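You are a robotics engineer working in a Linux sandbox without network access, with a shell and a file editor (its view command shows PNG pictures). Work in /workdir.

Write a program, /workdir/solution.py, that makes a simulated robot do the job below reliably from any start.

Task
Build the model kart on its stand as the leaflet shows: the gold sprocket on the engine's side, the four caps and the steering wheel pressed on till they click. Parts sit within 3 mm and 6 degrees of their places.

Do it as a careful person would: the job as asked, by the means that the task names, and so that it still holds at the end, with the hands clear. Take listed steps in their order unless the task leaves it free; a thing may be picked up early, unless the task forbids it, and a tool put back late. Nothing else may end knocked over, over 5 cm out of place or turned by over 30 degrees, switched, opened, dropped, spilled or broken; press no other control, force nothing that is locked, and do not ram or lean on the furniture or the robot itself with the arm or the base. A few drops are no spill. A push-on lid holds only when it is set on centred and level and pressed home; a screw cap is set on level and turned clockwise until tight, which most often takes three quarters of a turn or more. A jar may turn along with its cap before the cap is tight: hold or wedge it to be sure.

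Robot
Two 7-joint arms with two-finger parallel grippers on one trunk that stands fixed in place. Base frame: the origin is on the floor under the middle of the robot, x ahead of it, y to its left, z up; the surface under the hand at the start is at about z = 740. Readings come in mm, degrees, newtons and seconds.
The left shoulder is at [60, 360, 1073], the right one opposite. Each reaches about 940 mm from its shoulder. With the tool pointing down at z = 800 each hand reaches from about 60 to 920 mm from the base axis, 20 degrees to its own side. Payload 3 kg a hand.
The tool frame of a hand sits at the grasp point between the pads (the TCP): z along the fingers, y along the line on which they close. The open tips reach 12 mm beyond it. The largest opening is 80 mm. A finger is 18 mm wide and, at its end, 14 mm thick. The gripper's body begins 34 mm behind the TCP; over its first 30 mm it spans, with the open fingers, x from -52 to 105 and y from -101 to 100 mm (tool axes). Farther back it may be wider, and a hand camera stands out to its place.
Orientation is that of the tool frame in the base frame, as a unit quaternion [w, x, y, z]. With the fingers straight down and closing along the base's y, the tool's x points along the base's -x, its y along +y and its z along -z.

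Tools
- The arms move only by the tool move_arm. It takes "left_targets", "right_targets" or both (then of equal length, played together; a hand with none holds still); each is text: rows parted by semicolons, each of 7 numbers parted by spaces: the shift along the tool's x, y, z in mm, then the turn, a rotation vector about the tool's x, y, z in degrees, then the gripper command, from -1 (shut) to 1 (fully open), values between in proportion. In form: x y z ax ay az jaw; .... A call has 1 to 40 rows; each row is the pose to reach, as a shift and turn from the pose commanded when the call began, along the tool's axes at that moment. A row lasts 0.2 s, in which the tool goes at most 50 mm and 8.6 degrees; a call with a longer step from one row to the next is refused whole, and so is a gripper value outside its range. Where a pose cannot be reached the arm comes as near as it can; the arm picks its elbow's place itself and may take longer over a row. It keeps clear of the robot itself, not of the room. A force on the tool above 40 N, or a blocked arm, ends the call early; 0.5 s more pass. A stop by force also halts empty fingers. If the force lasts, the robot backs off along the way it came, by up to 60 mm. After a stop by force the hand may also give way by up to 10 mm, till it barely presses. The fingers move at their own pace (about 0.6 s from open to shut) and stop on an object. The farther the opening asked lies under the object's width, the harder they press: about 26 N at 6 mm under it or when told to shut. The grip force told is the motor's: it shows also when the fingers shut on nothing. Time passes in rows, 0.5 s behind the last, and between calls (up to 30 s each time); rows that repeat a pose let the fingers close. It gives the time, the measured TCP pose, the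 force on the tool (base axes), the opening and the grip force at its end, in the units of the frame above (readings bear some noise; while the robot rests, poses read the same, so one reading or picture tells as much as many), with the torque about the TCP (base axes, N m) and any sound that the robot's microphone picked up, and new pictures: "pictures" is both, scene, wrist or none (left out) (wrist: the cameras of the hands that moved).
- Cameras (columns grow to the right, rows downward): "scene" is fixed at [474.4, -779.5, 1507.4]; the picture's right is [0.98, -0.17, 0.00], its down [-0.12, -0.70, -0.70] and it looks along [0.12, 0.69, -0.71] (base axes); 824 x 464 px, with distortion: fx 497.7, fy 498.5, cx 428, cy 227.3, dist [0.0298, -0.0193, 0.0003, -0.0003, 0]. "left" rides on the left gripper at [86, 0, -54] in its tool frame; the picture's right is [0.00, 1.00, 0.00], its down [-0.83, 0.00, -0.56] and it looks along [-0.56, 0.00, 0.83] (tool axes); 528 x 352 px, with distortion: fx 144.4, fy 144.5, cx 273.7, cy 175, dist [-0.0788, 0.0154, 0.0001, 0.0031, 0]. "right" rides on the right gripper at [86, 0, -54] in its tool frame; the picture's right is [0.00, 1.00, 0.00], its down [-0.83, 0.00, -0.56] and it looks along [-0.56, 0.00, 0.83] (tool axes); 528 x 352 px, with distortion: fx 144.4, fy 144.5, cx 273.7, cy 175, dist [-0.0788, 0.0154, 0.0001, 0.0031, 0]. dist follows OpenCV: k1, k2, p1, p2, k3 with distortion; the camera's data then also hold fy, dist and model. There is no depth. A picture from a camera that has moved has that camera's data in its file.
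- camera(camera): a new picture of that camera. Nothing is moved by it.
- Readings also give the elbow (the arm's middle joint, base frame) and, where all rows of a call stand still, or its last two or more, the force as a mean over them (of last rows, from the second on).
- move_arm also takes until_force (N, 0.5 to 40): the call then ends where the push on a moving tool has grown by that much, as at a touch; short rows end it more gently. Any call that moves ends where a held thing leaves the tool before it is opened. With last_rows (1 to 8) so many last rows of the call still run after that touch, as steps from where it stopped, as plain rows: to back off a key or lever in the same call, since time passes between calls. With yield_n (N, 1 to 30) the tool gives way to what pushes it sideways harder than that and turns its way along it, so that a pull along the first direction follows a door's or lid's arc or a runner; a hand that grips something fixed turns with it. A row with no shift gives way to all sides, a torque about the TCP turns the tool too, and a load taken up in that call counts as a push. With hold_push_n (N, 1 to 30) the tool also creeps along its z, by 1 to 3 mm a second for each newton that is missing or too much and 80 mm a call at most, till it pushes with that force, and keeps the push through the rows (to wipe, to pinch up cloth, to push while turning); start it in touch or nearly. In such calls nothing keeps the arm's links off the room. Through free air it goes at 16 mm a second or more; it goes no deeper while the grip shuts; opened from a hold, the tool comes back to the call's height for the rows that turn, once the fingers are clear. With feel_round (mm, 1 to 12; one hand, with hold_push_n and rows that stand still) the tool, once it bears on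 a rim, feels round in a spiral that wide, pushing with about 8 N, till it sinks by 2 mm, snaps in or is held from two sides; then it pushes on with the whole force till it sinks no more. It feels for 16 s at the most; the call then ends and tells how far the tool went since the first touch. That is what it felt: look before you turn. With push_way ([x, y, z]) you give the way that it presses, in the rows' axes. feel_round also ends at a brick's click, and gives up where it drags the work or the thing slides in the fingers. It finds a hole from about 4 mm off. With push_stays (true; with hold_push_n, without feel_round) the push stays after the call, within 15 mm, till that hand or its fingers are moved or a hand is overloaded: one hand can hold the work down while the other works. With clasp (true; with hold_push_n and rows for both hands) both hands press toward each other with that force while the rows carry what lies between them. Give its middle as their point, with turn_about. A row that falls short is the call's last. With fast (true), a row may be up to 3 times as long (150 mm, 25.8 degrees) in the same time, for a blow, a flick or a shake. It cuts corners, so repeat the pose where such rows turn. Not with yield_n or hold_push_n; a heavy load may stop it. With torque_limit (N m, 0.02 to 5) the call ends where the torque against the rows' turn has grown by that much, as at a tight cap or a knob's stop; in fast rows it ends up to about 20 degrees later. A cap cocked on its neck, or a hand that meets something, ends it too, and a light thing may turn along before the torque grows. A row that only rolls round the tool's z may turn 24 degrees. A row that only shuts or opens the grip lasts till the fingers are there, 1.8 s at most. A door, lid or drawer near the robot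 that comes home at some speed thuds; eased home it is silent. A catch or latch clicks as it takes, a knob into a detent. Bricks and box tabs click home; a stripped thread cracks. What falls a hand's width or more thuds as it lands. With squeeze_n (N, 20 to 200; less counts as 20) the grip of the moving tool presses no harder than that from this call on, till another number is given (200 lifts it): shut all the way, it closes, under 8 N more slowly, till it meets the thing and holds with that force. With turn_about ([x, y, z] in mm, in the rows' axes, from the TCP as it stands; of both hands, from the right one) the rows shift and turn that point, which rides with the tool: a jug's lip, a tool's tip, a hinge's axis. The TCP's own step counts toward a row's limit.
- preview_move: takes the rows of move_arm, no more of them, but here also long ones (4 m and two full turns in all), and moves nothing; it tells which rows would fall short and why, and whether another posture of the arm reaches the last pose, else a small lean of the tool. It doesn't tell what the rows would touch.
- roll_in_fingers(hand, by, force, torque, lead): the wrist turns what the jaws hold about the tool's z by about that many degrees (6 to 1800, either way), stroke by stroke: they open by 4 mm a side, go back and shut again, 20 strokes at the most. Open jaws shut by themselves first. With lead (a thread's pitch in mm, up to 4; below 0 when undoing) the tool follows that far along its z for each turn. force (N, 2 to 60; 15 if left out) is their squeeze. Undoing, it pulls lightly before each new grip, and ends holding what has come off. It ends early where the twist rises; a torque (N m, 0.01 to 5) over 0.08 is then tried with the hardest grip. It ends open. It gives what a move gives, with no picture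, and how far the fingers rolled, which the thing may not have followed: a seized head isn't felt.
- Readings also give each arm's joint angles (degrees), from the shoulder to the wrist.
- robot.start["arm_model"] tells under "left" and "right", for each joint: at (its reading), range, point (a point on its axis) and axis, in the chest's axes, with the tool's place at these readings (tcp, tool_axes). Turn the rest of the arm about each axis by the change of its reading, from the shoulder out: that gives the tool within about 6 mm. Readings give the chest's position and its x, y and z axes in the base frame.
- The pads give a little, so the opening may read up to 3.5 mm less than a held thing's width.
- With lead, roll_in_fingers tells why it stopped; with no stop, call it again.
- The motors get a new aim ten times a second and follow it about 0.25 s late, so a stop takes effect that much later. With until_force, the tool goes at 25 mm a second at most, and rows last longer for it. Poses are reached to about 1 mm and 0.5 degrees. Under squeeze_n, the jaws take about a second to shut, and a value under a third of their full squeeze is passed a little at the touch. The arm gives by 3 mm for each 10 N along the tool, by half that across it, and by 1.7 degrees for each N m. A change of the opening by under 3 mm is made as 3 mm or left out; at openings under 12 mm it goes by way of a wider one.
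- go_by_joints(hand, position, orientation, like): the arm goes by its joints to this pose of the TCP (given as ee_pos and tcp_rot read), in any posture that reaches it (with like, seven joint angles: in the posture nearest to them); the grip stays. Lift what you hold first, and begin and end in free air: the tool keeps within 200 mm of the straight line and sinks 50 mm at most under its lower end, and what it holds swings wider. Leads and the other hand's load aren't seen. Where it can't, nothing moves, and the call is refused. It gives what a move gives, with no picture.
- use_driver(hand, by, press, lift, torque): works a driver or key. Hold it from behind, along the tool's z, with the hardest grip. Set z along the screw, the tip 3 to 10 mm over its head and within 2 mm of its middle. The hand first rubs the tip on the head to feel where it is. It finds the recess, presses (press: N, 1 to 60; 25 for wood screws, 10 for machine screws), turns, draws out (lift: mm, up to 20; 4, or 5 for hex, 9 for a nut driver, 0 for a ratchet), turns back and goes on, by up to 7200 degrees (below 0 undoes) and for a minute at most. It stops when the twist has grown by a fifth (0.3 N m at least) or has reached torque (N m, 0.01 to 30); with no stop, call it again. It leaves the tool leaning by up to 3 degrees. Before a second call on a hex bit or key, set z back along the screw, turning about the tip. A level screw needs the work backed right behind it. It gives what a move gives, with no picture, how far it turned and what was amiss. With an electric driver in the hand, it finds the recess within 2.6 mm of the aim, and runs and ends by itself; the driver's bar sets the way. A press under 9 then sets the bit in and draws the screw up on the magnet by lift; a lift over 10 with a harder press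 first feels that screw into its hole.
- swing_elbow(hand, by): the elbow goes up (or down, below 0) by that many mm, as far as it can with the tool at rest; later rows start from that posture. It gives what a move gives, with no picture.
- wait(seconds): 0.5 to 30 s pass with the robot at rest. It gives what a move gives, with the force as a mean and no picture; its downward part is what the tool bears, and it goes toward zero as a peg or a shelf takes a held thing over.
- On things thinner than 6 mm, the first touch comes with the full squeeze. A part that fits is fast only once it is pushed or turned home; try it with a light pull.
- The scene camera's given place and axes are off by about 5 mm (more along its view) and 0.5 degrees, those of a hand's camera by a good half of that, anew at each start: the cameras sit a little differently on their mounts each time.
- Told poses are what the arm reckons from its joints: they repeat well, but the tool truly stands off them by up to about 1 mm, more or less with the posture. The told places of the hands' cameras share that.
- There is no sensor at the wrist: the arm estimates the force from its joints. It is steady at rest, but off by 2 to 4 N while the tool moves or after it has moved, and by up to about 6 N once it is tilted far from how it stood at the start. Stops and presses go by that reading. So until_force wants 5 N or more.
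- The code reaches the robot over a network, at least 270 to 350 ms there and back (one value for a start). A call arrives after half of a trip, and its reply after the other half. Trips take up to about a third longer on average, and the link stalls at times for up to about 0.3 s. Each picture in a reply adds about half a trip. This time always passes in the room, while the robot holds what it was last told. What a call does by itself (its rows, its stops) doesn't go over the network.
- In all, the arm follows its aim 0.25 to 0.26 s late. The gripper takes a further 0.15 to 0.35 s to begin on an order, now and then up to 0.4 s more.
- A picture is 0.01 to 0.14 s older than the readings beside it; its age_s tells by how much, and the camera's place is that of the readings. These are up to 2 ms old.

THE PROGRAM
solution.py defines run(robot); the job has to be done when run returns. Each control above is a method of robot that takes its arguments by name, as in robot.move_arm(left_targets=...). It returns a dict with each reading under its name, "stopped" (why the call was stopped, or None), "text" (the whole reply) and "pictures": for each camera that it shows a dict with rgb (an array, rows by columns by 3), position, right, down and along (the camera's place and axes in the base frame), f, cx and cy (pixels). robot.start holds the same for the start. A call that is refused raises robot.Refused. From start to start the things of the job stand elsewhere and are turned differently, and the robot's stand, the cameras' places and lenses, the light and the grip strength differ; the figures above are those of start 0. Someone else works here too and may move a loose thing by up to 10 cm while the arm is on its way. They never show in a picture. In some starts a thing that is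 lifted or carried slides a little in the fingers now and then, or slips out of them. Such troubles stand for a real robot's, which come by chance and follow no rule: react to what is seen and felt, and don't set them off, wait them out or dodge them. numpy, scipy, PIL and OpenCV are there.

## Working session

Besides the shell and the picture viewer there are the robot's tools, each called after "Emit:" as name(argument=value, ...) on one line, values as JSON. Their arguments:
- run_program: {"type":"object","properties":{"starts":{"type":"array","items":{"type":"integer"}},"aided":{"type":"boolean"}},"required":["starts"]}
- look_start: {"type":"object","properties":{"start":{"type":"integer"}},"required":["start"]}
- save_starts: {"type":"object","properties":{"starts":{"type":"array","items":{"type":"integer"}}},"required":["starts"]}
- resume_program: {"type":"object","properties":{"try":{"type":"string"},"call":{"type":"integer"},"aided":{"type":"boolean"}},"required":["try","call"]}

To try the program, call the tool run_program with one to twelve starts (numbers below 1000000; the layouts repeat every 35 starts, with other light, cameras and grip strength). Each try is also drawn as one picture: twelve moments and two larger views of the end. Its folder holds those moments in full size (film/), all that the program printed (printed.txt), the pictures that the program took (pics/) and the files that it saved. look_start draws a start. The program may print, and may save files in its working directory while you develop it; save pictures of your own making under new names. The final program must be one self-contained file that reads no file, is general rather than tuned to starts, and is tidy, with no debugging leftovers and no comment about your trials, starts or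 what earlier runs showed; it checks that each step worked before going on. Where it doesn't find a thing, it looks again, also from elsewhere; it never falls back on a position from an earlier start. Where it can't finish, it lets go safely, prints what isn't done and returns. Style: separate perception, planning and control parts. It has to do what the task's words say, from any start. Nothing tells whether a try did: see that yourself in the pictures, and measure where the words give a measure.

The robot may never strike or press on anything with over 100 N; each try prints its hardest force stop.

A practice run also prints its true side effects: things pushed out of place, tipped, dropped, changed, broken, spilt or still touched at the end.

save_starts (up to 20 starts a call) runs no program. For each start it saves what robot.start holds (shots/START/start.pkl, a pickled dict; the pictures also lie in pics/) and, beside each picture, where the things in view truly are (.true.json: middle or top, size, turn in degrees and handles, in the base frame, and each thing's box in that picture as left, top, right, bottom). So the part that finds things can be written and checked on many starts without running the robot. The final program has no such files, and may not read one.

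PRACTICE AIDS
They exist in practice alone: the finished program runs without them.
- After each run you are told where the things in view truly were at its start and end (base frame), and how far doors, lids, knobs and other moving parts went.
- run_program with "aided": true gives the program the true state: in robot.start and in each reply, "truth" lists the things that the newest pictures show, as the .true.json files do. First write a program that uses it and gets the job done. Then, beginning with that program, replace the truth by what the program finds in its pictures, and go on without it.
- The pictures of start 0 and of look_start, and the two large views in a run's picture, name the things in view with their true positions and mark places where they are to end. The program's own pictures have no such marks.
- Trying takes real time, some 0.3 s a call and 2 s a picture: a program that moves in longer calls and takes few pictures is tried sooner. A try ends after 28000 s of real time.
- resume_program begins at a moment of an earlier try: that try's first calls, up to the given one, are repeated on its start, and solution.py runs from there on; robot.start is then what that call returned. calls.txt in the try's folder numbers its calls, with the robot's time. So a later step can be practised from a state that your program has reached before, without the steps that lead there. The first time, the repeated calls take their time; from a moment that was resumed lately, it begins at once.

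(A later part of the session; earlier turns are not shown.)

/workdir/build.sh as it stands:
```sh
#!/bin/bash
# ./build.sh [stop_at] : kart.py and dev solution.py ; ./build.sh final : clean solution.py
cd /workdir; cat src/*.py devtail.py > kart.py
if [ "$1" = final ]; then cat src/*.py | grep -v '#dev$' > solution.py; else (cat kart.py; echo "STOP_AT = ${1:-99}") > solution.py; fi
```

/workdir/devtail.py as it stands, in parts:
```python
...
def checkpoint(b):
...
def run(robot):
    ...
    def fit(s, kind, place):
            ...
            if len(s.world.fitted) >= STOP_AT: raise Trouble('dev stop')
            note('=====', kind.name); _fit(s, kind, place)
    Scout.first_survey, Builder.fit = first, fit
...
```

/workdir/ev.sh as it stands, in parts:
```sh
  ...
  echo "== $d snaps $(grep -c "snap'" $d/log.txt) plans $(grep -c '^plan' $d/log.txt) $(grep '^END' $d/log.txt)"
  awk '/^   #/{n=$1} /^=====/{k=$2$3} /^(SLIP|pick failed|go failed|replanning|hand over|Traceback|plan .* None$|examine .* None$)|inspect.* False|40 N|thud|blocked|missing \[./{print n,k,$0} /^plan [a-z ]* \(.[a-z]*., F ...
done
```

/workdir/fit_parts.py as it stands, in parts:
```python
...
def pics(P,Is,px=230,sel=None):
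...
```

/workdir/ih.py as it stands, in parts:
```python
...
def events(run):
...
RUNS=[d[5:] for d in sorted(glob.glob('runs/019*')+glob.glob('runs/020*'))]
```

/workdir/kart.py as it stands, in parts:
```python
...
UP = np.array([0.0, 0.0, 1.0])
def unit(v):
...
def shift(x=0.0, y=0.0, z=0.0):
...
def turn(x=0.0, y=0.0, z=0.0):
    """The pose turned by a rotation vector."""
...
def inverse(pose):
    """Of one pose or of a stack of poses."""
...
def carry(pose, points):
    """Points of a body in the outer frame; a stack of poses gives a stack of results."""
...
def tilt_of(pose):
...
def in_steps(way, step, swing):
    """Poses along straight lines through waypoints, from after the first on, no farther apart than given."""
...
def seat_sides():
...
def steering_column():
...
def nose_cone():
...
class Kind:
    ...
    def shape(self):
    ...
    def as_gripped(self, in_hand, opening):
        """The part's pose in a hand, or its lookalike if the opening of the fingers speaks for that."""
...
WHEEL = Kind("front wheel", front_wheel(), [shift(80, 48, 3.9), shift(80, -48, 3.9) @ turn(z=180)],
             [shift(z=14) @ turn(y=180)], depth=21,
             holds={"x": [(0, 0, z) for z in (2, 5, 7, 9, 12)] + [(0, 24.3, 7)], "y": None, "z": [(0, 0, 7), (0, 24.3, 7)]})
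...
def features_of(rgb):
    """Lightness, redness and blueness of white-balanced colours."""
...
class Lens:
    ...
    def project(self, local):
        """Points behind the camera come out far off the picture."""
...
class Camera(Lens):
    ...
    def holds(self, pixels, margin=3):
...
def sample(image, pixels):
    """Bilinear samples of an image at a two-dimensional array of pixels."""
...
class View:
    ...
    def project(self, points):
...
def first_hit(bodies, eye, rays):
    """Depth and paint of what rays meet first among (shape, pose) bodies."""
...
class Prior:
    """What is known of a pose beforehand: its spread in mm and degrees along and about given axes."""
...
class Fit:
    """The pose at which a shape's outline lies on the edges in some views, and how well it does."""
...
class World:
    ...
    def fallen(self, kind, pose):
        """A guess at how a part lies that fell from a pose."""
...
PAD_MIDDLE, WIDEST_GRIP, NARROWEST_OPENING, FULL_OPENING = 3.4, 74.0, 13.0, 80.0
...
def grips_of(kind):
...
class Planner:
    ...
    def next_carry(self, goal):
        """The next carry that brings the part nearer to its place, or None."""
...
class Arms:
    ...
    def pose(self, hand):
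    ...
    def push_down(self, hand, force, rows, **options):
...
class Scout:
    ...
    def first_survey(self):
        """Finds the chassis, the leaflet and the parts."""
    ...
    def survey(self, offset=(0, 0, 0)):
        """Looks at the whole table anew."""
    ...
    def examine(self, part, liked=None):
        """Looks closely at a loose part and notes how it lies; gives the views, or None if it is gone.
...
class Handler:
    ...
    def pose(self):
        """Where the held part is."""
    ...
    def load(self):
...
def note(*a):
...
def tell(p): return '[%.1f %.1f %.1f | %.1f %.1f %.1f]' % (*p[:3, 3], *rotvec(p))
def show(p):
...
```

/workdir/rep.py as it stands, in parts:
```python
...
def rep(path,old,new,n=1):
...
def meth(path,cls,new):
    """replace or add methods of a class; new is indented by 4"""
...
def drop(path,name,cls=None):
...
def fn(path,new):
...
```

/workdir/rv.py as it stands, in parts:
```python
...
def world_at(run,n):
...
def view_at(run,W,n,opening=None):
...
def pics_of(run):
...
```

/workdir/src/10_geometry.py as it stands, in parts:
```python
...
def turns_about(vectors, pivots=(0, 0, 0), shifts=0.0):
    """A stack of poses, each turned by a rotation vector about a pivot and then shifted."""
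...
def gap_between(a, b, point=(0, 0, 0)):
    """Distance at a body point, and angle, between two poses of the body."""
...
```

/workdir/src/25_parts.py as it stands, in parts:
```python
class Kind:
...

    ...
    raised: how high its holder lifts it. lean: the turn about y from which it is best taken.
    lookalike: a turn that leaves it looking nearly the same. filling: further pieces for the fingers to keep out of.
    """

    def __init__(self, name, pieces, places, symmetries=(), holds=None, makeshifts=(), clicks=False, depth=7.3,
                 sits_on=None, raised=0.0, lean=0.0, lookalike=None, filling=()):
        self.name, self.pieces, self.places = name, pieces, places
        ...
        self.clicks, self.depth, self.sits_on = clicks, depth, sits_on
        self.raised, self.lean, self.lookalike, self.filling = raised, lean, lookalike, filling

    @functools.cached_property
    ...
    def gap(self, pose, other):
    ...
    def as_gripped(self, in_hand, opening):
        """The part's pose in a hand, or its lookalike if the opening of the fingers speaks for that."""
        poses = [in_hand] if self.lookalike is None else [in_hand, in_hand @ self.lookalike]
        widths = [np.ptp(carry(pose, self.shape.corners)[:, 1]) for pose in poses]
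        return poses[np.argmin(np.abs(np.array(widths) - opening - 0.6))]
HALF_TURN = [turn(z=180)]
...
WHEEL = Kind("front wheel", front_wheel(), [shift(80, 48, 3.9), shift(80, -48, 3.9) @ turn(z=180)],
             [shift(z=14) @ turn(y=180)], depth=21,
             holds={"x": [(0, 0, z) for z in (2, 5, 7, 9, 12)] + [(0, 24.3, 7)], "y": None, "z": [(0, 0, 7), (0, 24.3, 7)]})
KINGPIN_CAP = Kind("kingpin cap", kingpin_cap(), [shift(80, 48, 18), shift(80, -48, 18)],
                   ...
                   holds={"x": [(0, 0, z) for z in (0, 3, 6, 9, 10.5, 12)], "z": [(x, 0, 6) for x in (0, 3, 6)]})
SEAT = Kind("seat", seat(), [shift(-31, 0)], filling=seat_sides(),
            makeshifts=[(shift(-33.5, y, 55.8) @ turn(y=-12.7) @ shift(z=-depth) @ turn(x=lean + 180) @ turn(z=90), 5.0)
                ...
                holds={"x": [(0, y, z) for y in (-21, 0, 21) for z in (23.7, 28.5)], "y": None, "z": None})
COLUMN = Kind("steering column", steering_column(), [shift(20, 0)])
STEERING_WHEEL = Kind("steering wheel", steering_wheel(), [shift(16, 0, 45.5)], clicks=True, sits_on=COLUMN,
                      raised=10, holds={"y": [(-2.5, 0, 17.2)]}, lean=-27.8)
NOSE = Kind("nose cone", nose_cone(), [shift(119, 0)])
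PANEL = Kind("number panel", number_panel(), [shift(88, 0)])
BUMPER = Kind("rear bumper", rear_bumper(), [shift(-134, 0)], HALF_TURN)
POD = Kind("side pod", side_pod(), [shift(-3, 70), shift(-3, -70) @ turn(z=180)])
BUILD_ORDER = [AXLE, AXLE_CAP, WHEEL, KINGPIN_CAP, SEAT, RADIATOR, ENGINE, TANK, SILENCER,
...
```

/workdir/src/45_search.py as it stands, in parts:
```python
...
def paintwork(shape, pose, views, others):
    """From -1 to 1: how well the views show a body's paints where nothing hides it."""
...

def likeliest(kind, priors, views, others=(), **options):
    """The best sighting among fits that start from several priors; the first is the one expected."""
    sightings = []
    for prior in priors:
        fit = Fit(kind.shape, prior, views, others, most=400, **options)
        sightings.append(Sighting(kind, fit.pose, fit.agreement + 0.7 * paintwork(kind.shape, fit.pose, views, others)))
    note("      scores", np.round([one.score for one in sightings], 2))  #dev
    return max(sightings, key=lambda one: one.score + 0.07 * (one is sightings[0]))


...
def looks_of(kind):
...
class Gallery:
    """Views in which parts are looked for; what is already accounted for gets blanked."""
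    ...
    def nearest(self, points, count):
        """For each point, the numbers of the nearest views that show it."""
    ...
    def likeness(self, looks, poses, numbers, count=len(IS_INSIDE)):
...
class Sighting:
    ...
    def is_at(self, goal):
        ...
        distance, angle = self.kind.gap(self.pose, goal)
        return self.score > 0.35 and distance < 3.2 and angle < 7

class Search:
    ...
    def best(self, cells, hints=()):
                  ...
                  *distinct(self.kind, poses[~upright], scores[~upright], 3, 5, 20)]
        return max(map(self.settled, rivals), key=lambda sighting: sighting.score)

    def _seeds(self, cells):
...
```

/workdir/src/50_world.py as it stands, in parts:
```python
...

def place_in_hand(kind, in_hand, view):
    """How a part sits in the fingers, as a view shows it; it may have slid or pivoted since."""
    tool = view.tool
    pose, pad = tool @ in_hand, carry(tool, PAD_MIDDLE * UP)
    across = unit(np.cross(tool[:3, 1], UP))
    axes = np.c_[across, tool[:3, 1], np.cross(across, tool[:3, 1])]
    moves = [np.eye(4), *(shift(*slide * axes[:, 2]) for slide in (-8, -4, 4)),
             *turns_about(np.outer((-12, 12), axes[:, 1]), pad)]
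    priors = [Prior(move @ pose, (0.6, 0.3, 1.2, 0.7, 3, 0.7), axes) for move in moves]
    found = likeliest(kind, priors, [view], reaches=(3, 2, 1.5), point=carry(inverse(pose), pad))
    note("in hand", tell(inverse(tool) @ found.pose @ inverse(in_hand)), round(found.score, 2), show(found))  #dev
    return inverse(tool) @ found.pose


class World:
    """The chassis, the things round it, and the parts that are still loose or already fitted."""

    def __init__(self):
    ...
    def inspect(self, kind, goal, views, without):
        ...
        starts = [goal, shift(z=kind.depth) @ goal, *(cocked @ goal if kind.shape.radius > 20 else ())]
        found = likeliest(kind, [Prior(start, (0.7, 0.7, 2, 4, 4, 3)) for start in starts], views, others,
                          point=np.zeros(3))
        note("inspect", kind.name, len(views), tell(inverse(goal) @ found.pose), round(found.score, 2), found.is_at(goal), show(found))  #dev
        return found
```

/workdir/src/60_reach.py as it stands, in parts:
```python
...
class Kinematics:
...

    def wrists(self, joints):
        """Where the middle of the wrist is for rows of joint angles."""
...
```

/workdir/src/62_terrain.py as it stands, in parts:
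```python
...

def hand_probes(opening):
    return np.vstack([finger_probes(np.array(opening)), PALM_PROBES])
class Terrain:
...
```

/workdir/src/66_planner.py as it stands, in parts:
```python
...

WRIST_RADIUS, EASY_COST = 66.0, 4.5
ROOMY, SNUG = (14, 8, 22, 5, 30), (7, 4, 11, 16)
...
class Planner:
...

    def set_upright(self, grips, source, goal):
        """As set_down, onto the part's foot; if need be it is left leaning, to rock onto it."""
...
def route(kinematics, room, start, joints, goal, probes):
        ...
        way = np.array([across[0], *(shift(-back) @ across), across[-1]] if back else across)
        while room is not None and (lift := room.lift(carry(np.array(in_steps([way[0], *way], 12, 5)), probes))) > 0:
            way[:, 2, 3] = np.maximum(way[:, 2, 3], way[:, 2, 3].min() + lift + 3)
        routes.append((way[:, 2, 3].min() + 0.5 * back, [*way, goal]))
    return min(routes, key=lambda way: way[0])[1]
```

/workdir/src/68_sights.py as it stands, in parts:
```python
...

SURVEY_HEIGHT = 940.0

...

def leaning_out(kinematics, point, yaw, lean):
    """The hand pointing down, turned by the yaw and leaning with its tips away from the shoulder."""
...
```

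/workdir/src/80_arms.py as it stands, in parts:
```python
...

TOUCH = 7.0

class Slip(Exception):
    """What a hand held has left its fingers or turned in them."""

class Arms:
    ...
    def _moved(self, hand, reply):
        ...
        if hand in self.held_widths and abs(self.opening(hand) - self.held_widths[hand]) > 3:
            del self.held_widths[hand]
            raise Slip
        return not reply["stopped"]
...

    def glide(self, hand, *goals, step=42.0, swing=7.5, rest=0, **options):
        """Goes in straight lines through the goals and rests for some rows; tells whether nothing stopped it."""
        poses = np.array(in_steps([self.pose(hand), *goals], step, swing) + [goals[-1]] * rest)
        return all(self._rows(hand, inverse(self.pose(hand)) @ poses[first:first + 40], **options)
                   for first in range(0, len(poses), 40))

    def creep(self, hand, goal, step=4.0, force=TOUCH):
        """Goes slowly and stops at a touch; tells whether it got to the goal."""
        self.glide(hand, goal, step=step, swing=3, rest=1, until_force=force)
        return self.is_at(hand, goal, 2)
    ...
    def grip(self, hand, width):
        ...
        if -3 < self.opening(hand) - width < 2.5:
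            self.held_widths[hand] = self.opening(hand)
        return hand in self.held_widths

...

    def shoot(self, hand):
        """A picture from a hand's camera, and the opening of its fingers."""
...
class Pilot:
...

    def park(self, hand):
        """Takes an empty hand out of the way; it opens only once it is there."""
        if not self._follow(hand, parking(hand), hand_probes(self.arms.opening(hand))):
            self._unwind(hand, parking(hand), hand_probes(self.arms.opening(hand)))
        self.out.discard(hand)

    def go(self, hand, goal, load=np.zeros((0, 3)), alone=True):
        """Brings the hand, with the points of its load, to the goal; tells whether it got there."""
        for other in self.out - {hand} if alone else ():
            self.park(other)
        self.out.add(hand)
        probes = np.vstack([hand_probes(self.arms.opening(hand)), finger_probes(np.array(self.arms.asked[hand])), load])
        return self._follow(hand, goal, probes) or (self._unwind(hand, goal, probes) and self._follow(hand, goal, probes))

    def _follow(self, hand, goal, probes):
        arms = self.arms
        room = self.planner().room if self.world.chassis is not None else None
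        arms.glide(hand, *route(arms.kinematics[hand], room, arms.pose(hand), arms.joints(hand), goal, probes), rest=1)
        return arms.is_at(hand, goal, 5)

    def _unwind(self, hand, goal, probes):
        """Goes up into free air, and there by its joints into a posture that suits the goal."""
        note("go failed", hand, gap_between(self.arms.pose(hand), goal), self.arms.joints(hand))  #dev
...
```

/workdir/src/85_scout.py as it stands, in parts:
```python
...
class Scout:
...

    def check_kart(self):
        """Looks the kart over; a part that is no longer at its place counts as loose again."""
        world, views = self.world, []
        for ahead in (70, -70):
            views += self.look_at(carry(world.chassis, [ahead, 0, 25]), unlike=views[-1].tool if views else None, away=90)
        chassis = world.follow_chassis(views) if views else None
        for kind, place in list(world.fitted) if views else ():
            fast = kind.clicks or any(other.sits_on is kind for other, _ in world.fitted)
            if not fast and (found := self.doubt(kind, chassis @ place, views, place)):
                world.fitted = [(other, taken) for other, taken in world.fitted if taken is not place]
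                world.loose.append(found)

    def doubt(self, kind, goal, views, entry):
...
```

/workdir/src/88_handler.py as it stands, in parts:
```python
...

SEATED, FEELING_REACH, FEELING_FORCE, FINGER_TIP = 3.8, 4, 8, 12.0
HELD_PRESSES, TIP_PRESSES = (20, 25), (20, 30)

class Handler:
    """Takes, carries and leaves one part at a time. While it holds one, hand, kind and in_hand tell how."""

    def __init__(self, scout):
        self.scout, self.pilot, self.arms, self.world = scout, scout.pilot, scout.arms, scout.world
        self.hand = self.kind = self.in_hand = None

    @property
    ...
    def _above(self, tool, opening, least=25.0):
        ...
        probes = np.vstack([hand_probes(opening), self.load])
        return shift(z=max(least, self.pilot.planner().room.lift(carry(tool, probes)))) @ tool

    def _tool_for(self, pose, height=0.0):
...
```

```bash
cd /workdir; export OMP_NUM_THREADS=1 OPENBLAS_NUM_THREADS=1; cat rep.py | head -40; cat > hl.py <<'E'
from ih import *
def hollowness(kind, pose, views):
    total = 0.0
    ring = 5.2 * np.array([[1, 0, 0], [-1, 0, 0], [0, -1, 0], [0.9, 0.9, 0], [-0.9, 0.9, 0]]); out=[]
    for view, (middle, normal) in itertools.product(views, (((0,0,14.),UP),((0,0,0.),-UP))):
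        points = carry(pose, np.vstack([0.25*ring, ring]) + middle)
        ray=unit(points[:1] - view.eye); facing = -ray[0] @ pose[:3,:3] @ normal
        depth = first_hit([(kind.shape, pose), *view.fingers], view.eye, unit(points-view.eye))[0]
        shown = (depth > np.linalg.norm(points - view.eye, axis=1) - 1.5) & view.camera.holds(view.project(points))
        if facing > 0.35 and shown[:5].all() and shown[5:].any():
            light = features_of(sample(view.image, view.project(points)[None])[0])[:, 0]
            out.append('%.2f@%.1f'%(np.median(light[5:][shown[5:]])-light[:5].mean(),facing))
    return out
LK=shift(z=7)@turn(y=90)@shift(z=-7)
for run in RUNS:
    P,L=pics_of(run); W=world_at(run,9999); lines=L.split('\n'); pics=[]
    for l in lines:
        m=re.match(r'   #(\d+) pic',l)
        if m: pics.append(int(m[1]))
        if l.startswith('plan front wheel ('):
            pk,g=map(untell,re.findall(r"'(\[[^']*\])'",l)); pose=pk@inverse(g); V=[view_at(run,W,n) for n in pics[-2:]]
            if pose[2,3]+7*pose[2,2]<773 or run[-2:] in ('57','35'): print(run,pics[-1],'tilt %.0f'%tilt_of(pose),hollowness(WHEEL,pose,V),'|',hollowness(WHEEL,pose@LK,V))
E
python hl.py; python -c "
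import pickle,glob;d=pickle.load(open(glob.glob('runs/020_start53/state*.pkl')[0],'rb'));print(d['start']['arm_model']['right']['range'])"
```

```text
"""rep(path, old, new): exact unique replace"""
def rep(path,old,new,n=1):
    p='/workdir/src/'+path if '/' not in path else path; s=open(p).read(); assert s.count(old)>=1,('missing',old); assert n==0 or s.count(old)==n,('count',s.count(old),old); open(p,'w').write(s.replace(old,new))
import ast
def meth(path,cls,new):
    """replace or add methods of a class; new is indented by 4"""
    import textwrap
    p='/workdir/src/'+path; src=textwrap.dedent(new).strip('\n'); NL=src.split('\n')
    for f in ast.parse(src).body:
        s=open(p).read(); L=s.split('\n'); C=[c for c in ast.parse(s).body if getattr(c,'name','')==cls][0]
        st=min([f.lineno]+[d.lineno for d in f.decorator_list]); t=[('    '+l if l else l) for l in NL[st-1:f.end_lineno]]
        o=[g for g in C.body if getattr(g,'name',0)==f.name]
        if o: o=o[0]; L[min([o.lineno]+[d.lineno for d in o.decorator_list])-1:o.end_lineno]=t
        else: L[C.end_lineno:C.end_lineno]=['']+t
        open(p,'w').write('\n'.join(L))
def drop(path,name,cls=None):
    p='/workdir/src/'+path; s=open(p).read(); L=s.split('\n'); B=ast.parse(s).body
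    if cls: B=[c for c in B if getattr(c,'name','')==cls][0].body
    o=[g for g in B if getattr(g,'name',0)==name][0]; del L[min([o.lineno]+[d.lineno for d in o.decorator_list])-(2 if cls else 3):o.end_lineno]; open(p,'w').write('\n'.join(L))
def fn(path,new):
    from setfn import setfn; setfn('/workdir/src/'+path,new.strip('\n'))
019_start35 128 tilt 0 ['1.37@0.9', '1.31@0.6'] | ['0.06@0.4', '0.07@0.4']
019_start35 147 tilt 0 ['1.16@0.9', '1.61@0.8'] | ['0.18@0.4']
019_start37 134 tilt 0 ['1.39@0.9', '1.10@0.8'] | []
019_start37 153 tilt 180 ['1.14@0.7', '1.34@0.7'] | ['0.04@0.4', '0.02@0.6']
019_start38 151 tilt 0 ['1.47@0.8', '1.61@0.8'] | ['0.02@0.4']
019_start38 170 tilt 0 ['1.02@0.9', '1.54@0.8'] | ['0.01@0.4']
019_start42 140 tilt 180 ['1.15@0.8', '1.49@0.8'] | ['0.05@0.4']
019_start42 160 tilt 0 ['1.06@0.9', '1.91@0.9'] | ['0.09@0.5']
020_start39 120 tilt 180 ['-0.24@0.7', '0.39@0.8'] | ['0.01@0.4']
020_start39 139 tilt 0 ['1.17@0.8', '1.39@0.8'] | ['0.01@0.4']
020_start40 120 tilt 0 ['1.20@0.9', '1.66@0.8'] | ['0.09@0.4']
020_start40 139 tilt 180 ['0.44@0.8', '-0.26@0.8'] | ['0.02@0.4']
020_start44 149 tilt 0 ['0.33@0.9', '-0.46@0.8'] | []
020_start44 168 tilt 0 ['0.24@0.9', '0.57@0.8'] | []
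020_start45 118 tilt 0 ['0.63@0.9', '-0.42@0.8'] | []
020_start45 141 tilt 2 ['1.03@0.9', '1.51@0.8'] | ['-0.09@0.4']
020_start50 118 tilt 0 ['1.40@0.8', '1.08@0.9'] | ['0.01@0.4']
020_start50 139 tilt 175 ['0.58@0.9', '0.05@0.8'] | ['0.02@0.4']
020_start53 137 tilt 180 ['1.30@0.8', '1.01@0.8'] | ['-0.01@0.4']
020_start53 158 tilt 0 ['1.01@0.8', '1.56@0.9'] | ['0.07@0.5']
020_start56 116 tilt 0 ['1.53@0.7', '1.39@0.9'] | ['-0.01@0.6']
020_start56 135 tilt 180 ['1.25@0.7', '1.69@0.7'] | ['0.07@0.5']
020_start57 137 tilt 0 ['1.60@0.8', '1.05@0.9'] | ['-0.00@0.4']
020_start57 164 tilt 86 [] | ['1.05@0.6', '0.95@0.9']
020_start57 197 tilt 62 ['0.01@0.4'] | ['0.86@0.8', '1.25@0.9']
020_start57 241 tilt 101 ['0.63@0.6'] | ['-0.01@0.7', '0.02@0.7']
020_start69 124 tilt 0 ['1.39@0.9', '1.72@0.8'] | ['-0.02@0.4']
020_start69 146 tilt 3 ['1.54@0.6', '2.02@0.7'] | ['0.06@0.7']
[[-164.0, 164.0], [-99.0, 99.0], [-164.0, 164.0], [6.0, 174.0], [-164.0, 164.0], [-33.0, 179.0], [-209.0, 119.0]]
```

```bash
cd /workdir; export OMP_NUM_THREADS=1 OPENBLAS_NUM_THREADS=1; cp -r src v/src020; cat > e1.py <<'E'
from rep import *
# ---- kinds
rep('25_parts.py','''    lookalike: a turn that leaves it looking nearly the same. filling: further pieces for the fingers to keep out of.
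''','''    lookalike: a turn that leaves it looking nearly the same. holes: the mouths that tell it from its lookalike.
    filling: further pieces for the fingers to keep out of. plain: the score that it has at least where it sits.
''')
rep('25_parts.py','''sits_on=None, raised=0.0, lean=0.0, lookalike=None, filling=()):''','''sits_on=None, raised=0.0, lean=0.0, lookalike=None, holes=(), filling=(), plain=0.35):''')
rep('25_parts.py','''        self.raised, self.lean, self.lookalike, self.filling = raised, lean, lookalike, filling
''','''        self.raised, self.lean, self.filling = raised, lean, filling
        self.lookalike, self.holes, self.plain = lookalike, holes, plain
''')
rep('25_parts.py','''        poses = [in_hand] if self.lookalike is None else [in_hand, in_hand @ self.lookalike]
''','''        poses = [in_hand] if self.lookalike is None or self.holes else [in_hand, in_hand @ self.lookalike]
''')
rep('25_parts.py','''             [shift(z=14) @ turn(y=180)], depth=21,
''','''             [shift(z=14) @ turn(y=180)], depth=21, plain=0.7,
             lookalike=shift(z=7) @ turn(y=90) @ shift(z=-7), holes=[shift(z=14), turn(y=180)],
''')
rep('25_parts.py','filling=seat_sides(),','filling=seat_sides(), plain=0.7,')
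rep('25_parts.py','steering_column(), [shift(20, 0)])','steering_column(), [shift(20, 0)], plain=0.62)')
rep('25_parts.py','nose_cone(), [shift(119, 0)])','nose_cone(), [shift(119, 0)], plain=0.7)')
rep('25_parts.py','[shift(-134, 0)], HALF_TURN)','[shift(-134, 0)], HALF_TURN, plain=0.7)')
rep('25_parts.py','shift(-3, -70) @ turn(z=180)])','shift(-3, -70) @ turn(z=180)], plain=0.7)')
rep('45_search.py','return self.score > 0.35 and','return self.score > self.kind.plain and')
rep('45_search.py','''def likeliest(kind, priors, views, others=(), **options):
    """The best sighting among fits that start from several priors; the first is the one expected."""
    sightings = []
    for prior in priors:
        fit = Fit(kind.shape, prior, views, others, most=400, **options)
        sightings.append(Sighting(kind, fit.pose, fit.agreement + 0.7 * paintwork(kind.shape, fit.pose, views, others)))
    note("      scores", np.round([one.score for one in sightings], 2))  #dev
    return max(sightings, key=lambda one: one.score + 0.07 * (one is sightings[0]))
''','''def hollowness(kind, pose, views):
    """Above zero where the views show the part's holes, below zero where they show plain faces in their stead."""
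    ring = np.array([(5.2, 0, 0), (-5.2, 0, 0), (0, -5.2, 0), (4.7, 4.7, 0), (-4.7, 4.7, 0)])
    total = 0.0
    for view, hole in itertools.product(views, kind.holes):
        points = carry(pose @ hole, np.vstack([ring / 4, ring]))
        rays, pixels = unit(points - view.eye), view.project(points)
        depth = first_hit([(kind.shape, pose), *view.fingers], view.eye, rays)[0]
        shown = (depth > np.linalg.norm(points - view.eye, axis=1) - 1.5) & view.camera.holds(pixels)
        if rays[0] @ (pose @ hole)[:3, 2] < -0.35 and shown[:5].all() and shown[5:].any():
            light = features_of(sample(view.image, pixels[None])[0])[:, 0]
            total += min(abs(np.median(light[5:][shown[5:]]) - light[:5].mean()), 0.8) - 0.15
    return total


def sighting_near(kind, prior, views, others=(), point=None):
    """The part fitted to the views from a prior, and scored by its edges and paints."""
    fit = Fit(kind.shape, prior, views, others, point=point, most=400)
    return Sighting(kind, fit.pose, fit.agreement + 0.7 * paintwork(kind.shape, fit.pose, views, others))
''')
rep('45_search.py','''        return max(map(self.settled, rivals), key=lambda sighting: sighting.score)
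''','''        found = max(map(self.settled, rivals), key=lambda sighting: sighting.score)
        if self.kind.holes:
            views = [self.gallery.views[number] for number in self.gallery.nearest(found.centre[None], 4)[0]]
            found.pose = max(found.pose, found.pose @ self.kind.lookalike, key=lambda pose: hollowness(self.kind, pose, views))
        return found
''')
fn('50_world.py','''
def place_in_hand(kind, in_hand, view):
    """Two sightings of a held part: about where it was gripped, and the best one if it has slid or pivoted since."""
    tool = view.tool
    pose, pad = tool @ in_hand, carry(tool, PAD_MIDDLE * UP)
    across = unit(np.cross(tool[:3, 1], UP))
    axes = np.c_[across, tool[:3, 1], np.cross(across, tool[:3, 1])]
    moves = np.array(list(itertools.product(range(-12, 13, 2), [0], range(-30, 5, 2), range(-18, 19, 6))), float)
    slid = turns_about(np.outer(moves[:, 3], axes[:, 1]), pad, moves[:, :3] @ axes.T) @ pose
    scores = Gallery([view]).likeness(looks_of(kind), slid, np.zeros((len(slid), 1), int)) - 0.003 * np.abs(moves).sum(1)
    found = [sighting_near(kind, Prior(start, (0.6, 0.3, 1.2, 0.7, 3, 0.7), axes), [view], point=carry(inverse(start), pad))
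             for start in (pose, shift(z=-4) @ pose, *distinct(kind, slid, scores, 5, 4, 8))]
    gaps = np.array([gap_between(one.pose, pose, carry(inverse(pose), pad)) for one in found[1:]])
    far = [one for one, gap in zip(found[1:], gaps) if gap[0] > 3 or gap[1] > 7]
    near = max((one for one in found if one not in far), key=lambda one: one.score + 0.07 * (one is found[0]))
    return near, max([near, *far], key=lambda one: one.score)
''')
rep('50_world.py','''        found = likeliest(kind, [Prior(start, (0.7, 0.7, 2, 4, 4, 3)) for start in starts], views, others,
                          point=np.zeros(3))
''','''        sightings = [sighting_near(kind, Prior(start, (0.7, 0.7, 2, 4, 4, 3)), views, others, np.zeros(3)) for start in starts]
        found = max(sightings, key=lambda one: one.score + 0.07 * (one is sightings[0]))
''')
E
python e1.py; grep -n "def gap_between" -A8 src/10_geometry.py; ./build.sh; cat > ih4.py <<'E'
from ih import *
import sys
for run in RUNS[int(sys.argv[1])::2]:
    W=world_at(run,9999)
    for n,k,g,i,T in events(run):
        if i>1: continue
        v=view_at(run,W,n); a,b=place_in_hand(k,g,v)
        if b.score-a.score>0.13: print(run[-2:],n,k.name,i,'%.2f %.2f'%(a.score,b.score-a.score),(b.centre-a.centre).round(),'%.0f'%gap_between(a.pose,b.pose)[1],'true',None if T is None else (T-a.centre).round())
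E
(python ih4.py 0 > v/o0.txt 2>&1 & python ih4.py 1 > v/o1.txt 2>&1; wait); cat v/o0.txt v/o1.txt
```

```text
89:def gap_between(a, b, point=(0, 0, 0)):
90-    """Distance at a body point, and angle, between two poses of the body."""
91-    return (float(np.linalg.norm(carry(a, point) - carry(b, point))),
92-            float(np.linalg.norm(rotvec(inverse(a) @ b))))
93-
94-
95-def blend(a, b, share):
96-    axes = (turn(*(share * rotvec(b @ inverse(a)))) @ a)[:3, :3]
97-    return frame(a[:3, 3] + share * (b[:3, 3] - a[:3, 3]), axes)
38 445 number panel 1 0.47 0.22 [0. 3. 2.] 13 true [-1. -1.  2.]
39 418 number panel 1 0.36 0.20 [0. 1. 2.] 1 true [-1.  1.  1.]
69 304 fuel tank 0 0.11 0.56 [  0.   0. -13.] 6 true [ -1.  -1. -12.]
42 208 kingpin cap 0 0.82 0.14 [-9.  5. -8.] 12 true [ 1. -1. -0.]
45 191 kingpin cap 0 0.78 0.18 [-8.  4. -6.] 12 true None
45 275 radiator 0 0.26 0.74 [  0.   1. -26.] 2 true None
45 703 number panel 0 0.29 0.86 [ -1.  -1. -11.] 5 true [ -3.  -1. -12.]
45 706 number panel 1 0.13 0.25 [ 0.  6. -2.] 17 true [-0. -7. -3.]
45 1111 radiator 0 0.49 0.13 [9. 0. 1.] 19 true [-1. -1. -1.]
45 1114 radiator 1 0.43 0.20 [-0.  0.  4.] 12 true [-1. -1. -2.]
57 429 steering column 0 0.61 0.29 [ 2. -2. -4.] 4 true [ 3. -1. -5.]
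57 432 steering column 1 0.64 0.14 [ 0.  0. -4.] 0 true [ 0.  3. -6.]
57 616 number panel 1 0.48 0.21 [ 0. -0.  3.] 6 true [ 0.  1. -1.]
```

```bash
cd /workdir; export OMP_NUM_THREADS=1 OPENBLAS_NUM_THREADS=1; cat > e2.py <<'E'
from rep import *
rep('50_world.py','''    return near, max([near, *far], key=lambda one: one.score)
''','''    return near, max([near, *(one for one in far if one.centre[2] < near.centre[2] + 1)], key=lambda one: one.score)
''')
meth('50_world.py','World','''
    def ready_places(self):
        """The open places that wait for no other part."""
        waiting = self.open_places()
        return [(kind, place) for kind, place in waiting if not any(other is kind.sits_on for other, _ in waiting)]

    def removable(self):
        """The kinds and places of the fitted parts that nothing holds down."""
        return [(kind, place) for kind, place in self.fitted
                if not kind.clicks and not any(other.sits_on is kind for other, _ in self.fitted)]

    def take_off(self, place, found):
        """Notes that the part which was fitted at a place is loose again."""
        self.fitted = [(kind, taken) for kind, taken in self.fitted if taken is not place]
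        self.loose.append(found)
''')
meth('85_scout.py','Scout','''
    def check_kart(self):
        """Looks the kart over; a part that is no longer at its place counts as loose again. Tells whether all are."""
        world, views, count = self.world, [], len(self.world.fitted)
        for ahead in (70, -70):
            views += self.look_at(carry(world.chassis, [ahead, 0, 25]), unlike=views[-1].tool if views else None, away=90)
        chassis = world.follow_chassis(views) if views else None
        for kind, place in world.removable() if views else ():
            if found := self.doubt(kind, chassis @ place, views, place):
                world.take_off(place, found)
        return len(world.fitted) == count
''')
rep('62_terrain.py','''def hand_probes(opening):''','''def space_between(shape, pose, other_shape, other_pose):
    return cKDTree(carry(pose, shape.skin)).query(carry(other_pose, other_shape.skin))[0].min()


def hand_probes(opening):''')
# ---- planner
rep('66_planner.py','WRIST_RADIUS, EASY_COST = 66.0, 4.5','WRIST_RADIUS, HEADROOM, EASY_COST = 66.0, 18.0, 4.5')
rep('66_planner.py','''        while room is not None and (lift := room.lift(carry(np.array(in_steps([way[0], *way], 12, 5)), probes))) > 0:
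            way[:, 2, 3] = np.maximum(way[:, 2, 3], way[:, 2, 3].min() + lift + 3)
''','''        while room is not None and (lift := room.lift(carry(np.array(in_steps([way[0], *way], 12, 5)), probes))) > -HEADROOM:
            way[:, 2, 3] = np.maximum(way[:, 2, 3], way[:, 2, 3].min() + lift + HEADROOM + 3)
''')
rep('66_planner.py','''    def set_upright(self, grips, source, goal):''','''    def out_of_the_way(self):
        """A carry that brings the part to any free spot, or None."""
        grips = grips_of(self.part.kind)
        source = self.stations(grips, True, self.part.pose)
        return self.set_down(grips, source, looks_of(grips.kind).rests[0]) or self.turn_over(grips, source)

    def set_upright(self, grips, source, goal):''')
rep('60_reach.py','''    def wrists(self, joints):''','''    def eased(self, tool, joints):
        """The tool pose, rolled so that the last joint is well off its ends."""
        roll = np.clip(joints[6], self.low[6] + 40, self.high[6] - 40) - joints[6]
        return tool @ turn(z=roll * np.sign(self.axes[6] @ self.tool[:3, 2]))

    def wrists(self, joints):''')
rep('68_sights.py','''def leaning_out(''','''def in_free_air(kinematics, tool):
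    """The tool pose, brought high over the table and somewhat nearer to the shoulder."""
    outward = (tool[:3, 3] - kinematics.shoulder) * [1, 1, 0]
    return shift(*unit(outward) * min(0, 600 - np.linalg.norm(outward))) @ shift(z=FREE_HEIGHT - tool[2, 3]) @ tool


def leaning_out(''')
rep('68_sights.py','SURVEY_HEIGHT = 940.0','SURVEY_HEIGHT, FREE_HEIGHT = 940.0, 1020.0')
# ---- arms
rep('80_arms.py','''    """What a hand held has left its fingers or turned in them."""''','''    """What a hand held has left its fingers or moved in them."""''')
rep('80_arms.py','''            del self.held_widths[hand]
''','''            self.held_widths[hand] = self.opening(hand)
''')
meth('80_arms.py','Arms','''
    def glide(self, hand, *goals, step=42.0, swing=7.5, rest=0, **options):
        """Goes in straight lines through the goals and rests for some rows, unless something stops it."""
        while goals:
            poses = in_steps([self.pose(hand), *goals], step, swing) + [goals[-1]] * rest
            poses, goals = poses[:MOST_ROWS], poses[MOST_ROWS:]
            if not self._rows(hand, inverse(self.pose(hand)) @ poses, **options) or not self.is_at(hand, poses[-1], 5):
                return
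''')
rep('80_arms.py','TOUCH = 7.0','TOUCH, MOST_ROWS = 7.0, 40')
rep('80_arms.py','''    def shoot(self, hand):''','''    def raise_elbow(self, hand):
        """Takes the elbow back up if it has wandered to one side."""
        usual = self.kinematics[hand].solve([self.pose(hand)])[0][0]
        if abs(usual[4] - self.joints(hand)[4]) > 45:
            note("elbow", hand, usual.round(), self.joints(hand).round(), self.reply[hand + "_elbow"])  #dev
            with contextlib.suppress(self.robot.Refused):
                self._moved(hand, self.robot.swing_elbow(hand=hand, by=300))
            note("      now", self.joints(hand).round(), self.reply[hand + "_elbow"])  #dev

    def shoot(self, hand):''')
meth('80_arms.py','Pilot','''
    def park(self, hand):
        """Takes an empty hand out of the way."""
        self._travel(hand, parking(hand), hand_probes(self.arms.opening(hand)))
        self.out.discard(hand)

    def go(self, hand, goal, load=np.zeros((0, 3)), alone=True):
        """Brings the hand, with the points of its load, to the goal; tells whether it got there."""
        for other in self.out - {hand} if alone else ():
            self.park(other)
        self.out.add(hand)
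        probes = np.vstack([hand_probes(self.arms.opening(hand)), finger_probes(np.array(self.arms.asked[hand])), load])
        return self._travel(hand, goal, probes)

    def _unwind(self, hand, goal):
        """Goes up into free air, and there by its joints into a posture that suits the goal."""
        note("go failed", hand, gap_between(self.arms.pose(hand), goal), self.arms.joints(hand))  #dev
        arms, kinematics = self.arms, self.arms.kinematics[hand]
        eased = shift(z=50) @ kinematics.eased(arms.pose(hand), arms.joints(hand))
        arms.glide(hand, eased, in_free_air(kinematics, eased))
        return arms.pose(hand)[2, 3] > FREE_HEIGHT - 60 and arms.go_by_joints(hand, in_free_air(kinematics, goal))
''')
rep('80_arms.py','''    def _follow(self, hand, goal, probes):''','''    def _travel(self, hand, goal, probes):
        self.arms.raise_elbow(hand)
        return self._follow(hand, goal, probes) or (self._unwind(hand, goal) and self._follow(hand, goal, probes))

    def _follow(self, hand, goal, probes):''')
# ---- handler
rep('88_handler.py','''SEATED, FEELING_REACH, FEELING_FORCE, FINGER_TIP = 3.8, 4, 8, 12.0
''','''FEELING_REACH, FEELING_FORCE, FINGER_TIP = 4, 8, 12.0
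LOWEST_SEAT, WIDEST_MISS, SLIDE_SCORE = -4.0, 5.5, 0.2
''')
rep('88_handler.py','''While it holds one, hand, kind and in_hand tell how."""''','''
    While it holds one, hand and kind tell which; gripped is its pose in the hand as taken, in_hand as last seen.
    """'''.replace('\n    While','\n\n    While',1))
rep('88_handler.py','at a time. \n','at a time.\n')
rep('88_handler.py','''        self.hand = self.kind = self.in_hand = None
''','''        self.hand = self.kind = self.gripped = self.in_hand = None
        self.slides = 0
''')
rep('88_handler.py','''        return shift(z=max(least, self.pilot.planner().room.lift(carry(tool, probes)))) @ tool
''','''        lift = self.pilot.planner().room.lift(carry(tool, probes)) + HEADROOM * (self.hand is not None)
        return shift(z=max(least, lift)) @ tool
''')
meth('88_handler.py','Handler','''
    def _look_at_hold(self, refine=True):
        """Checks that the part hasn't slid in the fingers; gives the view."""
        view = self.scout.view(self.hand)
        near, best = place_in_hand(self.kind, self.in_hand, view)
        slid = best.score > near.score + SLIDE_SCORE * (1 + self.slides / 2)
        note("in hand", tell(inverse(view.tool) @ near.pose @ inverse(self.in_hand)), round(near.score, 2), show(near), *(("SLID" if slid else "other", round(best.score, 2), show(best)) if best.score > near.score + 0.1 else ()))  #dev
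        if slid or refine:
            self.in_hand = inverse(view.tool) @ (best if slid else near).pose
        if slid:
            self.slides += 1
            raise Slip
        return view

    def insert(self, stop):
        """Puts the part on its pegs and lets go; tells whether it is home. If it won't go on, it stays in the hand."""
        arms, kind, clicks = self.arms, self.kind, self.arms.clicks
        goal = self._put_on(inverse(self.world.chassis) @ stop.pose) if self._bring_over(stop) else None
        if goal is None:
            return False
        if kind.clicks:
            self._press(self.hand, HELD_PRESSES, clicks)
        hand, left = self._let_go(stop.opening), Sighting(kind, goal, 0)
        self.world.loose.append(left)
        self.slides = 0
        if kind.clicks:
            if arms.clicks == clicks:
                self._press_with_tips(hand, kind, goal, clicks)
            found = None if arms.clicks > clicks else left
        else:
            found = self.scout.doubt(kind, goal, [self.scout.view(hand)], left)
        self.world.loose.remove(left)
        self.world.loose += [] if found is None else [found]
        return found is None

    def _aim(self, spot):
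        """Holds the part just over its pegs; gives its goal as it shows from there, or None if something is in the way."""
        goal, height = self.world.chassis @ spot, self.kind.depth + 4
        for _ in range(3):
            self.arms.creep(self.hand, self._tool_for(goal, height), force=1.5 * TOUCH)
            hindered = (self.pose - goal)[2, 3] > height + 3
            view = self._look_at_hold()
            if hindered:
                note("hindered", tell(inverse(goal) @ self.pose))  #dev
                return None
            goal = self.world.follow_chassis([view], [(self.kind.shape, self.pose)]) @ spot
            note("aim", tell(inverse(goal) @ self.pose))  #dev
            if np.linalg.norm((self.pose - goal)[:2, 3]) < 2.5:
                break
        tool = self.arms.pose(self.hand)
        reckoned, seen = (tool @ self.gripped - self.world.chassis @ spot)[2, 3], (self.pose - goal)[2, 3]
        self.in_hand = inverse(tool) @ shift(z=(reckoned - seen) / 2) @ self.pose
        return goal

    def _lower(self, goal):
        """Brings the part down, feeling for the pegs if it comes to rest on them; tells whether it went on."""
        arms, hand, kind = self.arms, self.hand, self.kind
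        ready = self._tool_for(goal, kind.depth + 2)
        if arms.creep(hand, ready) and not arms.is_at(hand, ready, 0.8):
            arms.creep(hand, ready)
        heights = [np.inf]
        while True:
            arms.creep(hand, shift(z=LOWEST_SEAT - 2 - (self.pose - goal)[2, 3]) @ (ready if len(heights) == 1 else arms.pose(hand)), step=1)
            heights.append((self.pose - goal)[2, 3])
''')
E
sed -n '/^meth(.88_handler.py.,.Handler.,/,$p' e2.py | head -3; grep -h "^down" -A3 runs/019*/log.txt runs/020*/log.txt | grep -B3 -E "^inspect.*True|snap" | grep "^down" | sed 's/down//; s/[][]//g' | awk '{d=sqrt($1*$1+$2*$2); if(d>2.2) printf "%.1f/%.1f ", d,$3}'
```

```text
meth('88_handler.py','Handler','''
    def _look_at_hold(self, refine=True):
        """Checks that the part hasn't slid in the fingers; gives the view."""
2.3/2.6 5.1/1.1 
```

```bash
cd /workdir; export OMP_NUM_THREADS=1 OPENBLAS_NUM_THREADS=1; python - <<'E'
s=open('e2.py').read(); s=s[:s.index('    def _lower(self, goal):')]
s+='''    def _lower(self, goal):
        """Brings the part down, feeling for the pegs if it comes to rest on them; lifts it again unless it went on."""
        arms, hand, depth = self.arms, self.hand, self.kind.depth
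        ready, seated = self._tool_for(goal, depth + 2), min(depth / 2, 5)
        if arms.creep(hand, ready) and not arms.is_at(hand, ready, 0.8):
            arms.creep(hand, ready)
        before, (aside, height) = np.inf, self._sink(ready, goal)
        while seated < height < min(depth + 3, before - 1.5) and aside < WIDEST_MISS:
            arms.push_down(hand, FEELING_FORCE, 3, feel_round=FEELING_REACH)
            before, (aside, height) = height, self._sink(arms.pose(hand), goal)
        if LOWEST_SEAT < height < seated and aside < WIDEST_MISS:
            return True
        arms.creep(hand, shift(z=max(depth + 4 - height, 3)) @ arms.pose(hand), force=2 * TOUCH)
        return False
\'\'\')
rep('88_handler.py',\'\'\'    def _aim(self, spot):\'\'\',\'\'\'    def _put_on(self, spot):
        """Brings the part down onto a spot of the chassis; gives its pose there, or None if it won't go on."""
        self._look_at_hold(refine=False)
        for _ in range(2):
            goal = self._aim(spot)
            if goal is None or self._lower(goal):
                return goal
        return None

    def _aim(self, spot):\'\'\')
rep('88_handler.py',\'\'\'    def _press(self, hand, forces, clicks):\'\'\',\'\'\'    def _sink(self, tool, goal):
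        """Goes down from a tool pose till the part bears on something; gives how far it is beside and above its goal."""
        self.arms.creep(self.hand, shift(z=LOWEST_SEAT - 2 - (tool @ self.in_hand - goal)[2, 3]) @ tool, step=1)
        miss = (self.pose - goal)[:3, 3]
        note("down", np.round(miss @ self.world.chassis[:3, :3], 1))  #dev
        return np.linalg.norm(miss[:2]), miss[2]

    def _press(self, hand, forces, clicks):\'\'\')
rep('88_handler.py','-4.0, 5.5, 0.2','-4.0, 6.5, 0.2')
drop('88_handler.py','after_slip','Handler')
meth('88_handler.py','Handler',\'\'\'
    def empty_hand(self):
        """Puts down what is still in the fingers, or notes where it fell."""
        while self.hand is not None:
            with contextlib.suppress(Slip):
                tool, opening = self.arms.pose(self.hand), self.arms.opening(self.hand)
                if opening > 2:
                    self.arms.creep(self.hand, self._above(tool, opening, 5), force=2 * TOUCH)
                    self._lay_aside()
                else:
                    note("fell", show(Sighting(self.kind, self.pose, 0)))  #dev
                    self.world.loose.append(self.world.fallen(self.kind, self.pose))
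                    self._let_go(0)
\'\'\')
rep('88_handler.py','def lay_aside(','def _lay_aside(')
rep('88_handler.py',\'\'\'            self.in_hand = part.kind.as_gripped(inverse(arms.pose(hand)) @ pose, arms.opening(hand))
            self.in_hand[1, 3] += (inverse(tool) @ pose - inverse(arms.pose(hand)) @ pose)[1, 3]
\'\'\',\'\'\'            self.gripped = self.in_hand = part.kind.as_gripped(inverse(arms.pose(hand)) @ pose, arms.opening(hand))
            self.gripped[1, 3] += (inverse(tool) @ pose - inverse(arms.pose(hand)) @ pose)[1, 3]
\'\'\')
rep('88_handler.py',\'\'\'                self.hand, self.in_hand, leaving = taker.hand, inverse(tool) @ self.pose, giver
\'\'\',\'\'\'                self.hand, self.in_hand, leaving = taker.hand, inverse(tool) @ self.pose, giver
\'\'\')
# ---- builder
rep('90_builder.py','ATTEMPTS, ROUNDS = 10, 3','ATTEMPTS, ROUNDS, ELBOW_ROOM = 10, 3, 50.0')
meth('90_builder.py','Builder',\'\'\'
    def build(self):
        self.scout.first_survey()
        for _ in range(ROUNDS):
            visits = collections.Counter()
            while jobs := [(kind, place) for kind, place in self.world.ready_places() if visits[id(place)] < 2]:
                kind, place = jobs[0]
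                visits[id(place)] += 1 if self.fit(kind, place) else 2
            if self.scout.check_kart() and not self.world.open_places():
                return

    def fit(self, kind, place):
        """Works at one place; tells whether it is filled, or has to wait for a part that has come off."""
        shunned = []
        for _ in range(ATTEMPTS):
            outcome = Outcome.MOVED
            try:
                outcome = self.attempt(kind, place, shunned)
            except Slip:
                note("SLIP")  #dev
            self.handler.empty_hand()
            if outcome is Outcome.FITTED:
                self.world.fitted.append((kind, place))
                checkpoint(self)  #dev
                return True
            if outcome is Outcome.STUCK:
                return False
            if outcome is Outcome.REFUSED and not self.scout.check_kart():
                return True
        return False

    def attempt(self, kind, place, shunned):
        """Looks at a part for the place and makes its next carry."""
        part, guess = self.choose(kind, place)
        if part is None:
            return Outcome.STUCK
        views, goal = self.scout.examine(part, guess and guess.pick), self.world.chassis @ place
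        if views is None:
            return Outcome.MOVED
        if part.is_at(goal) and not kind.clicks:
            self.world.loose.remove(part)
            return Outcome.FITTED
        plan = self.pilot.planner(part, shunned).next_carry(goal)
        note("plan", part.kind.name, plan and (plan.pick.hand, plan.final, plan.onward is not None, round(plan.cost, 1), plan.width, plan.pick.opening, plan.put.opening, tell(plan.pick.tool), tell(inverse(plan.put.pose) @ plan.put.tool)))  #dev
        if plan is None:
            return Outcome.MOVED if self.make_room(part, goal) else Outcome.STUCK
        if not self.handler.pick(part, plan, views):
            shunned.append(plan.pick.tool)
        elif plan.onward is not None:
            self.handler.hand_over(plan)
        elif (stop := self.handler.stop_for(plan.put)) is not None:
            if plan.final:
                shunned.append(stop.tool)
                return Outcome.FITTED if self.handler.insert(stop) else Outcome.REFUSED
            self.handler.set_down(stop)
        return Outcome.MOVED

    def withdraw(self):
        """Puts down what is still held and takes the hands away."""
        with contextlib.suppress(Trouble):
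            self.handler.empty_hand()
        for hand in list(self.pilot.out):
            with contextlib.suppress(Slip):
                self.pilot.park(hand)
\'\'\')
rep('90_builder.py',\'\'\'    def withdraw(self):\'\'\',\'\'\'    def make_room(self, part, goal):
        """Takes up the nearest other part that hems this one in or lies at its goal; tells whether it did."""
        world, shape = self.world, part.kind.shape
        seated = {Sighting(kind, world.chassis @ place, 0): place for kind, place in world.removable()}
        spaces = {other: min(space_between(shape, pose, *other.body) for pose in ([part.pose] if other in seated else [part.pose, goal]))
                  for other in [*world.loose, *seated] if other is not part}
        for other in sorted((other for other in spaces if spaces[other] < ELBOW_ROOM), key=spaces.get):
            note("make room", other.kind.name, round(spaces[other]))  #dev
            if other in seated:
                world.take_off(seated[other], other)
            views = self.scout.examine(other)
            plan = None if views is None else self.pilot.planner(other).out_of_the_way()
            if plan is not None and self.handler.pick(other, plan, views):
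                return True
        return False

    def withdraw(self):\'\'\')
rep('90_builder.py',\'\'\'            if offset is not None:
                self.scout.survey(offset)
        return None
\'\'\',\'\'\'            if offset is not None:
                self.scout.survey(offset)
        return None, None
\'\'\')
rep('90_builder.py','to the place, and a carry for that; or None.','to the place and a carry for that, as far as there are any.')
rep('90_builder.py',\'\'\'class Builder:\'\'\',\'\'\'class Outcome(enum.Enum):
    """How an attempt ends."""
    FITTED = "the part is at its place"
    MOVED = "things may lie otherwise now"
    REFUSED = "the part wouldn't go on"
    STUCK = "there is nothing to be tried"


class Builder:\'\'\')
rep('10_geometry.py','import contextlib\\n','import collections\\nimport contextlib\\n')
rep('10_geometry.py','import functools\\n','import enum\\nimport functools\\n')
'''
open('e2.py','w').write(s)
E
python e2.py; sed -i "s/note('=====', kind.name); _fit(s, kind, place)/note('=====', kind.name); return _fit(s, kind, place)/" devtail.py; ./build.sh; python -c "import kart"; grep -n "glide(" src/*.py | grep -E "if |return |= " | head; head -22 src/10_geometry.py; sed -n 1,22p src/88_handler.py
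```

```text
"""Builds the model kart on its stand with two arms and their hand cameras.

Parts of this file: geometry, the kit (shapes and places), perception, planning, control.
Lengths are in mm, angles in degrees and poses are 4 x 4 matrices.
"""
import collections
import contextlib
import copy
import enum
import functools
import itertools

import cv2
import numpy as np
from scipy import ndimage
from scipy.spatial import ConvexHull, cKDTree
from scipy.spatial.distance import cdist
from scipy.spatial.transform import Rotation

# ======================================================================================
# Geometry
# ======================================================================================
# ======================================================================================
# Control: handling one part
# ======================================================================================

FEELING_REACH, FEELING_FORCE, FINGER_TIP = 4, 8, 12.0
LOWEST_SEAT, WIDEST_MISS, SLIDE_SCORE = -4.0, 6.5, 0.2
HELD_PRESSES, TIP_PRESSES = (20, 25), (20, 30)


class Handler:
    """Takes, carries and leaves one part at a time.

    While it holds one, hand and kind tell which; gripped is its pose in the hand as taken, in_hand as last seen.
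    """

    def __init__(self, scout):
        self.scout, self.pilot, self.arms, self.world = scout, scout.pilot, scout.arms, scout.world
        self.hand = self.kind = self.gripped = self.in_hand = None
        self.slides = 0

    @property
    def pose(self):
```

```bash
cd /workdir; export OMP_NUM_THREADS=1 OPENBLAS_NUM_THREADS=1; python - <<'E'
from rep import *
rep('88_handler.py','''            self._press(self.hand, HELD_PRESSES, clicks)
''','''            with contextlib.suppress(Slip):
                self._press(self.hand, HELD_PRESSES, clicks)
''')
E
./build.sh; python -m pyflakes kart.py 2>/dev/null | head
sed -i 's/(SLIP|pick failed/(SLIP|fell|hindered|make room|elbow|pick failed/' ev.sh
```

```text
(no output)
```

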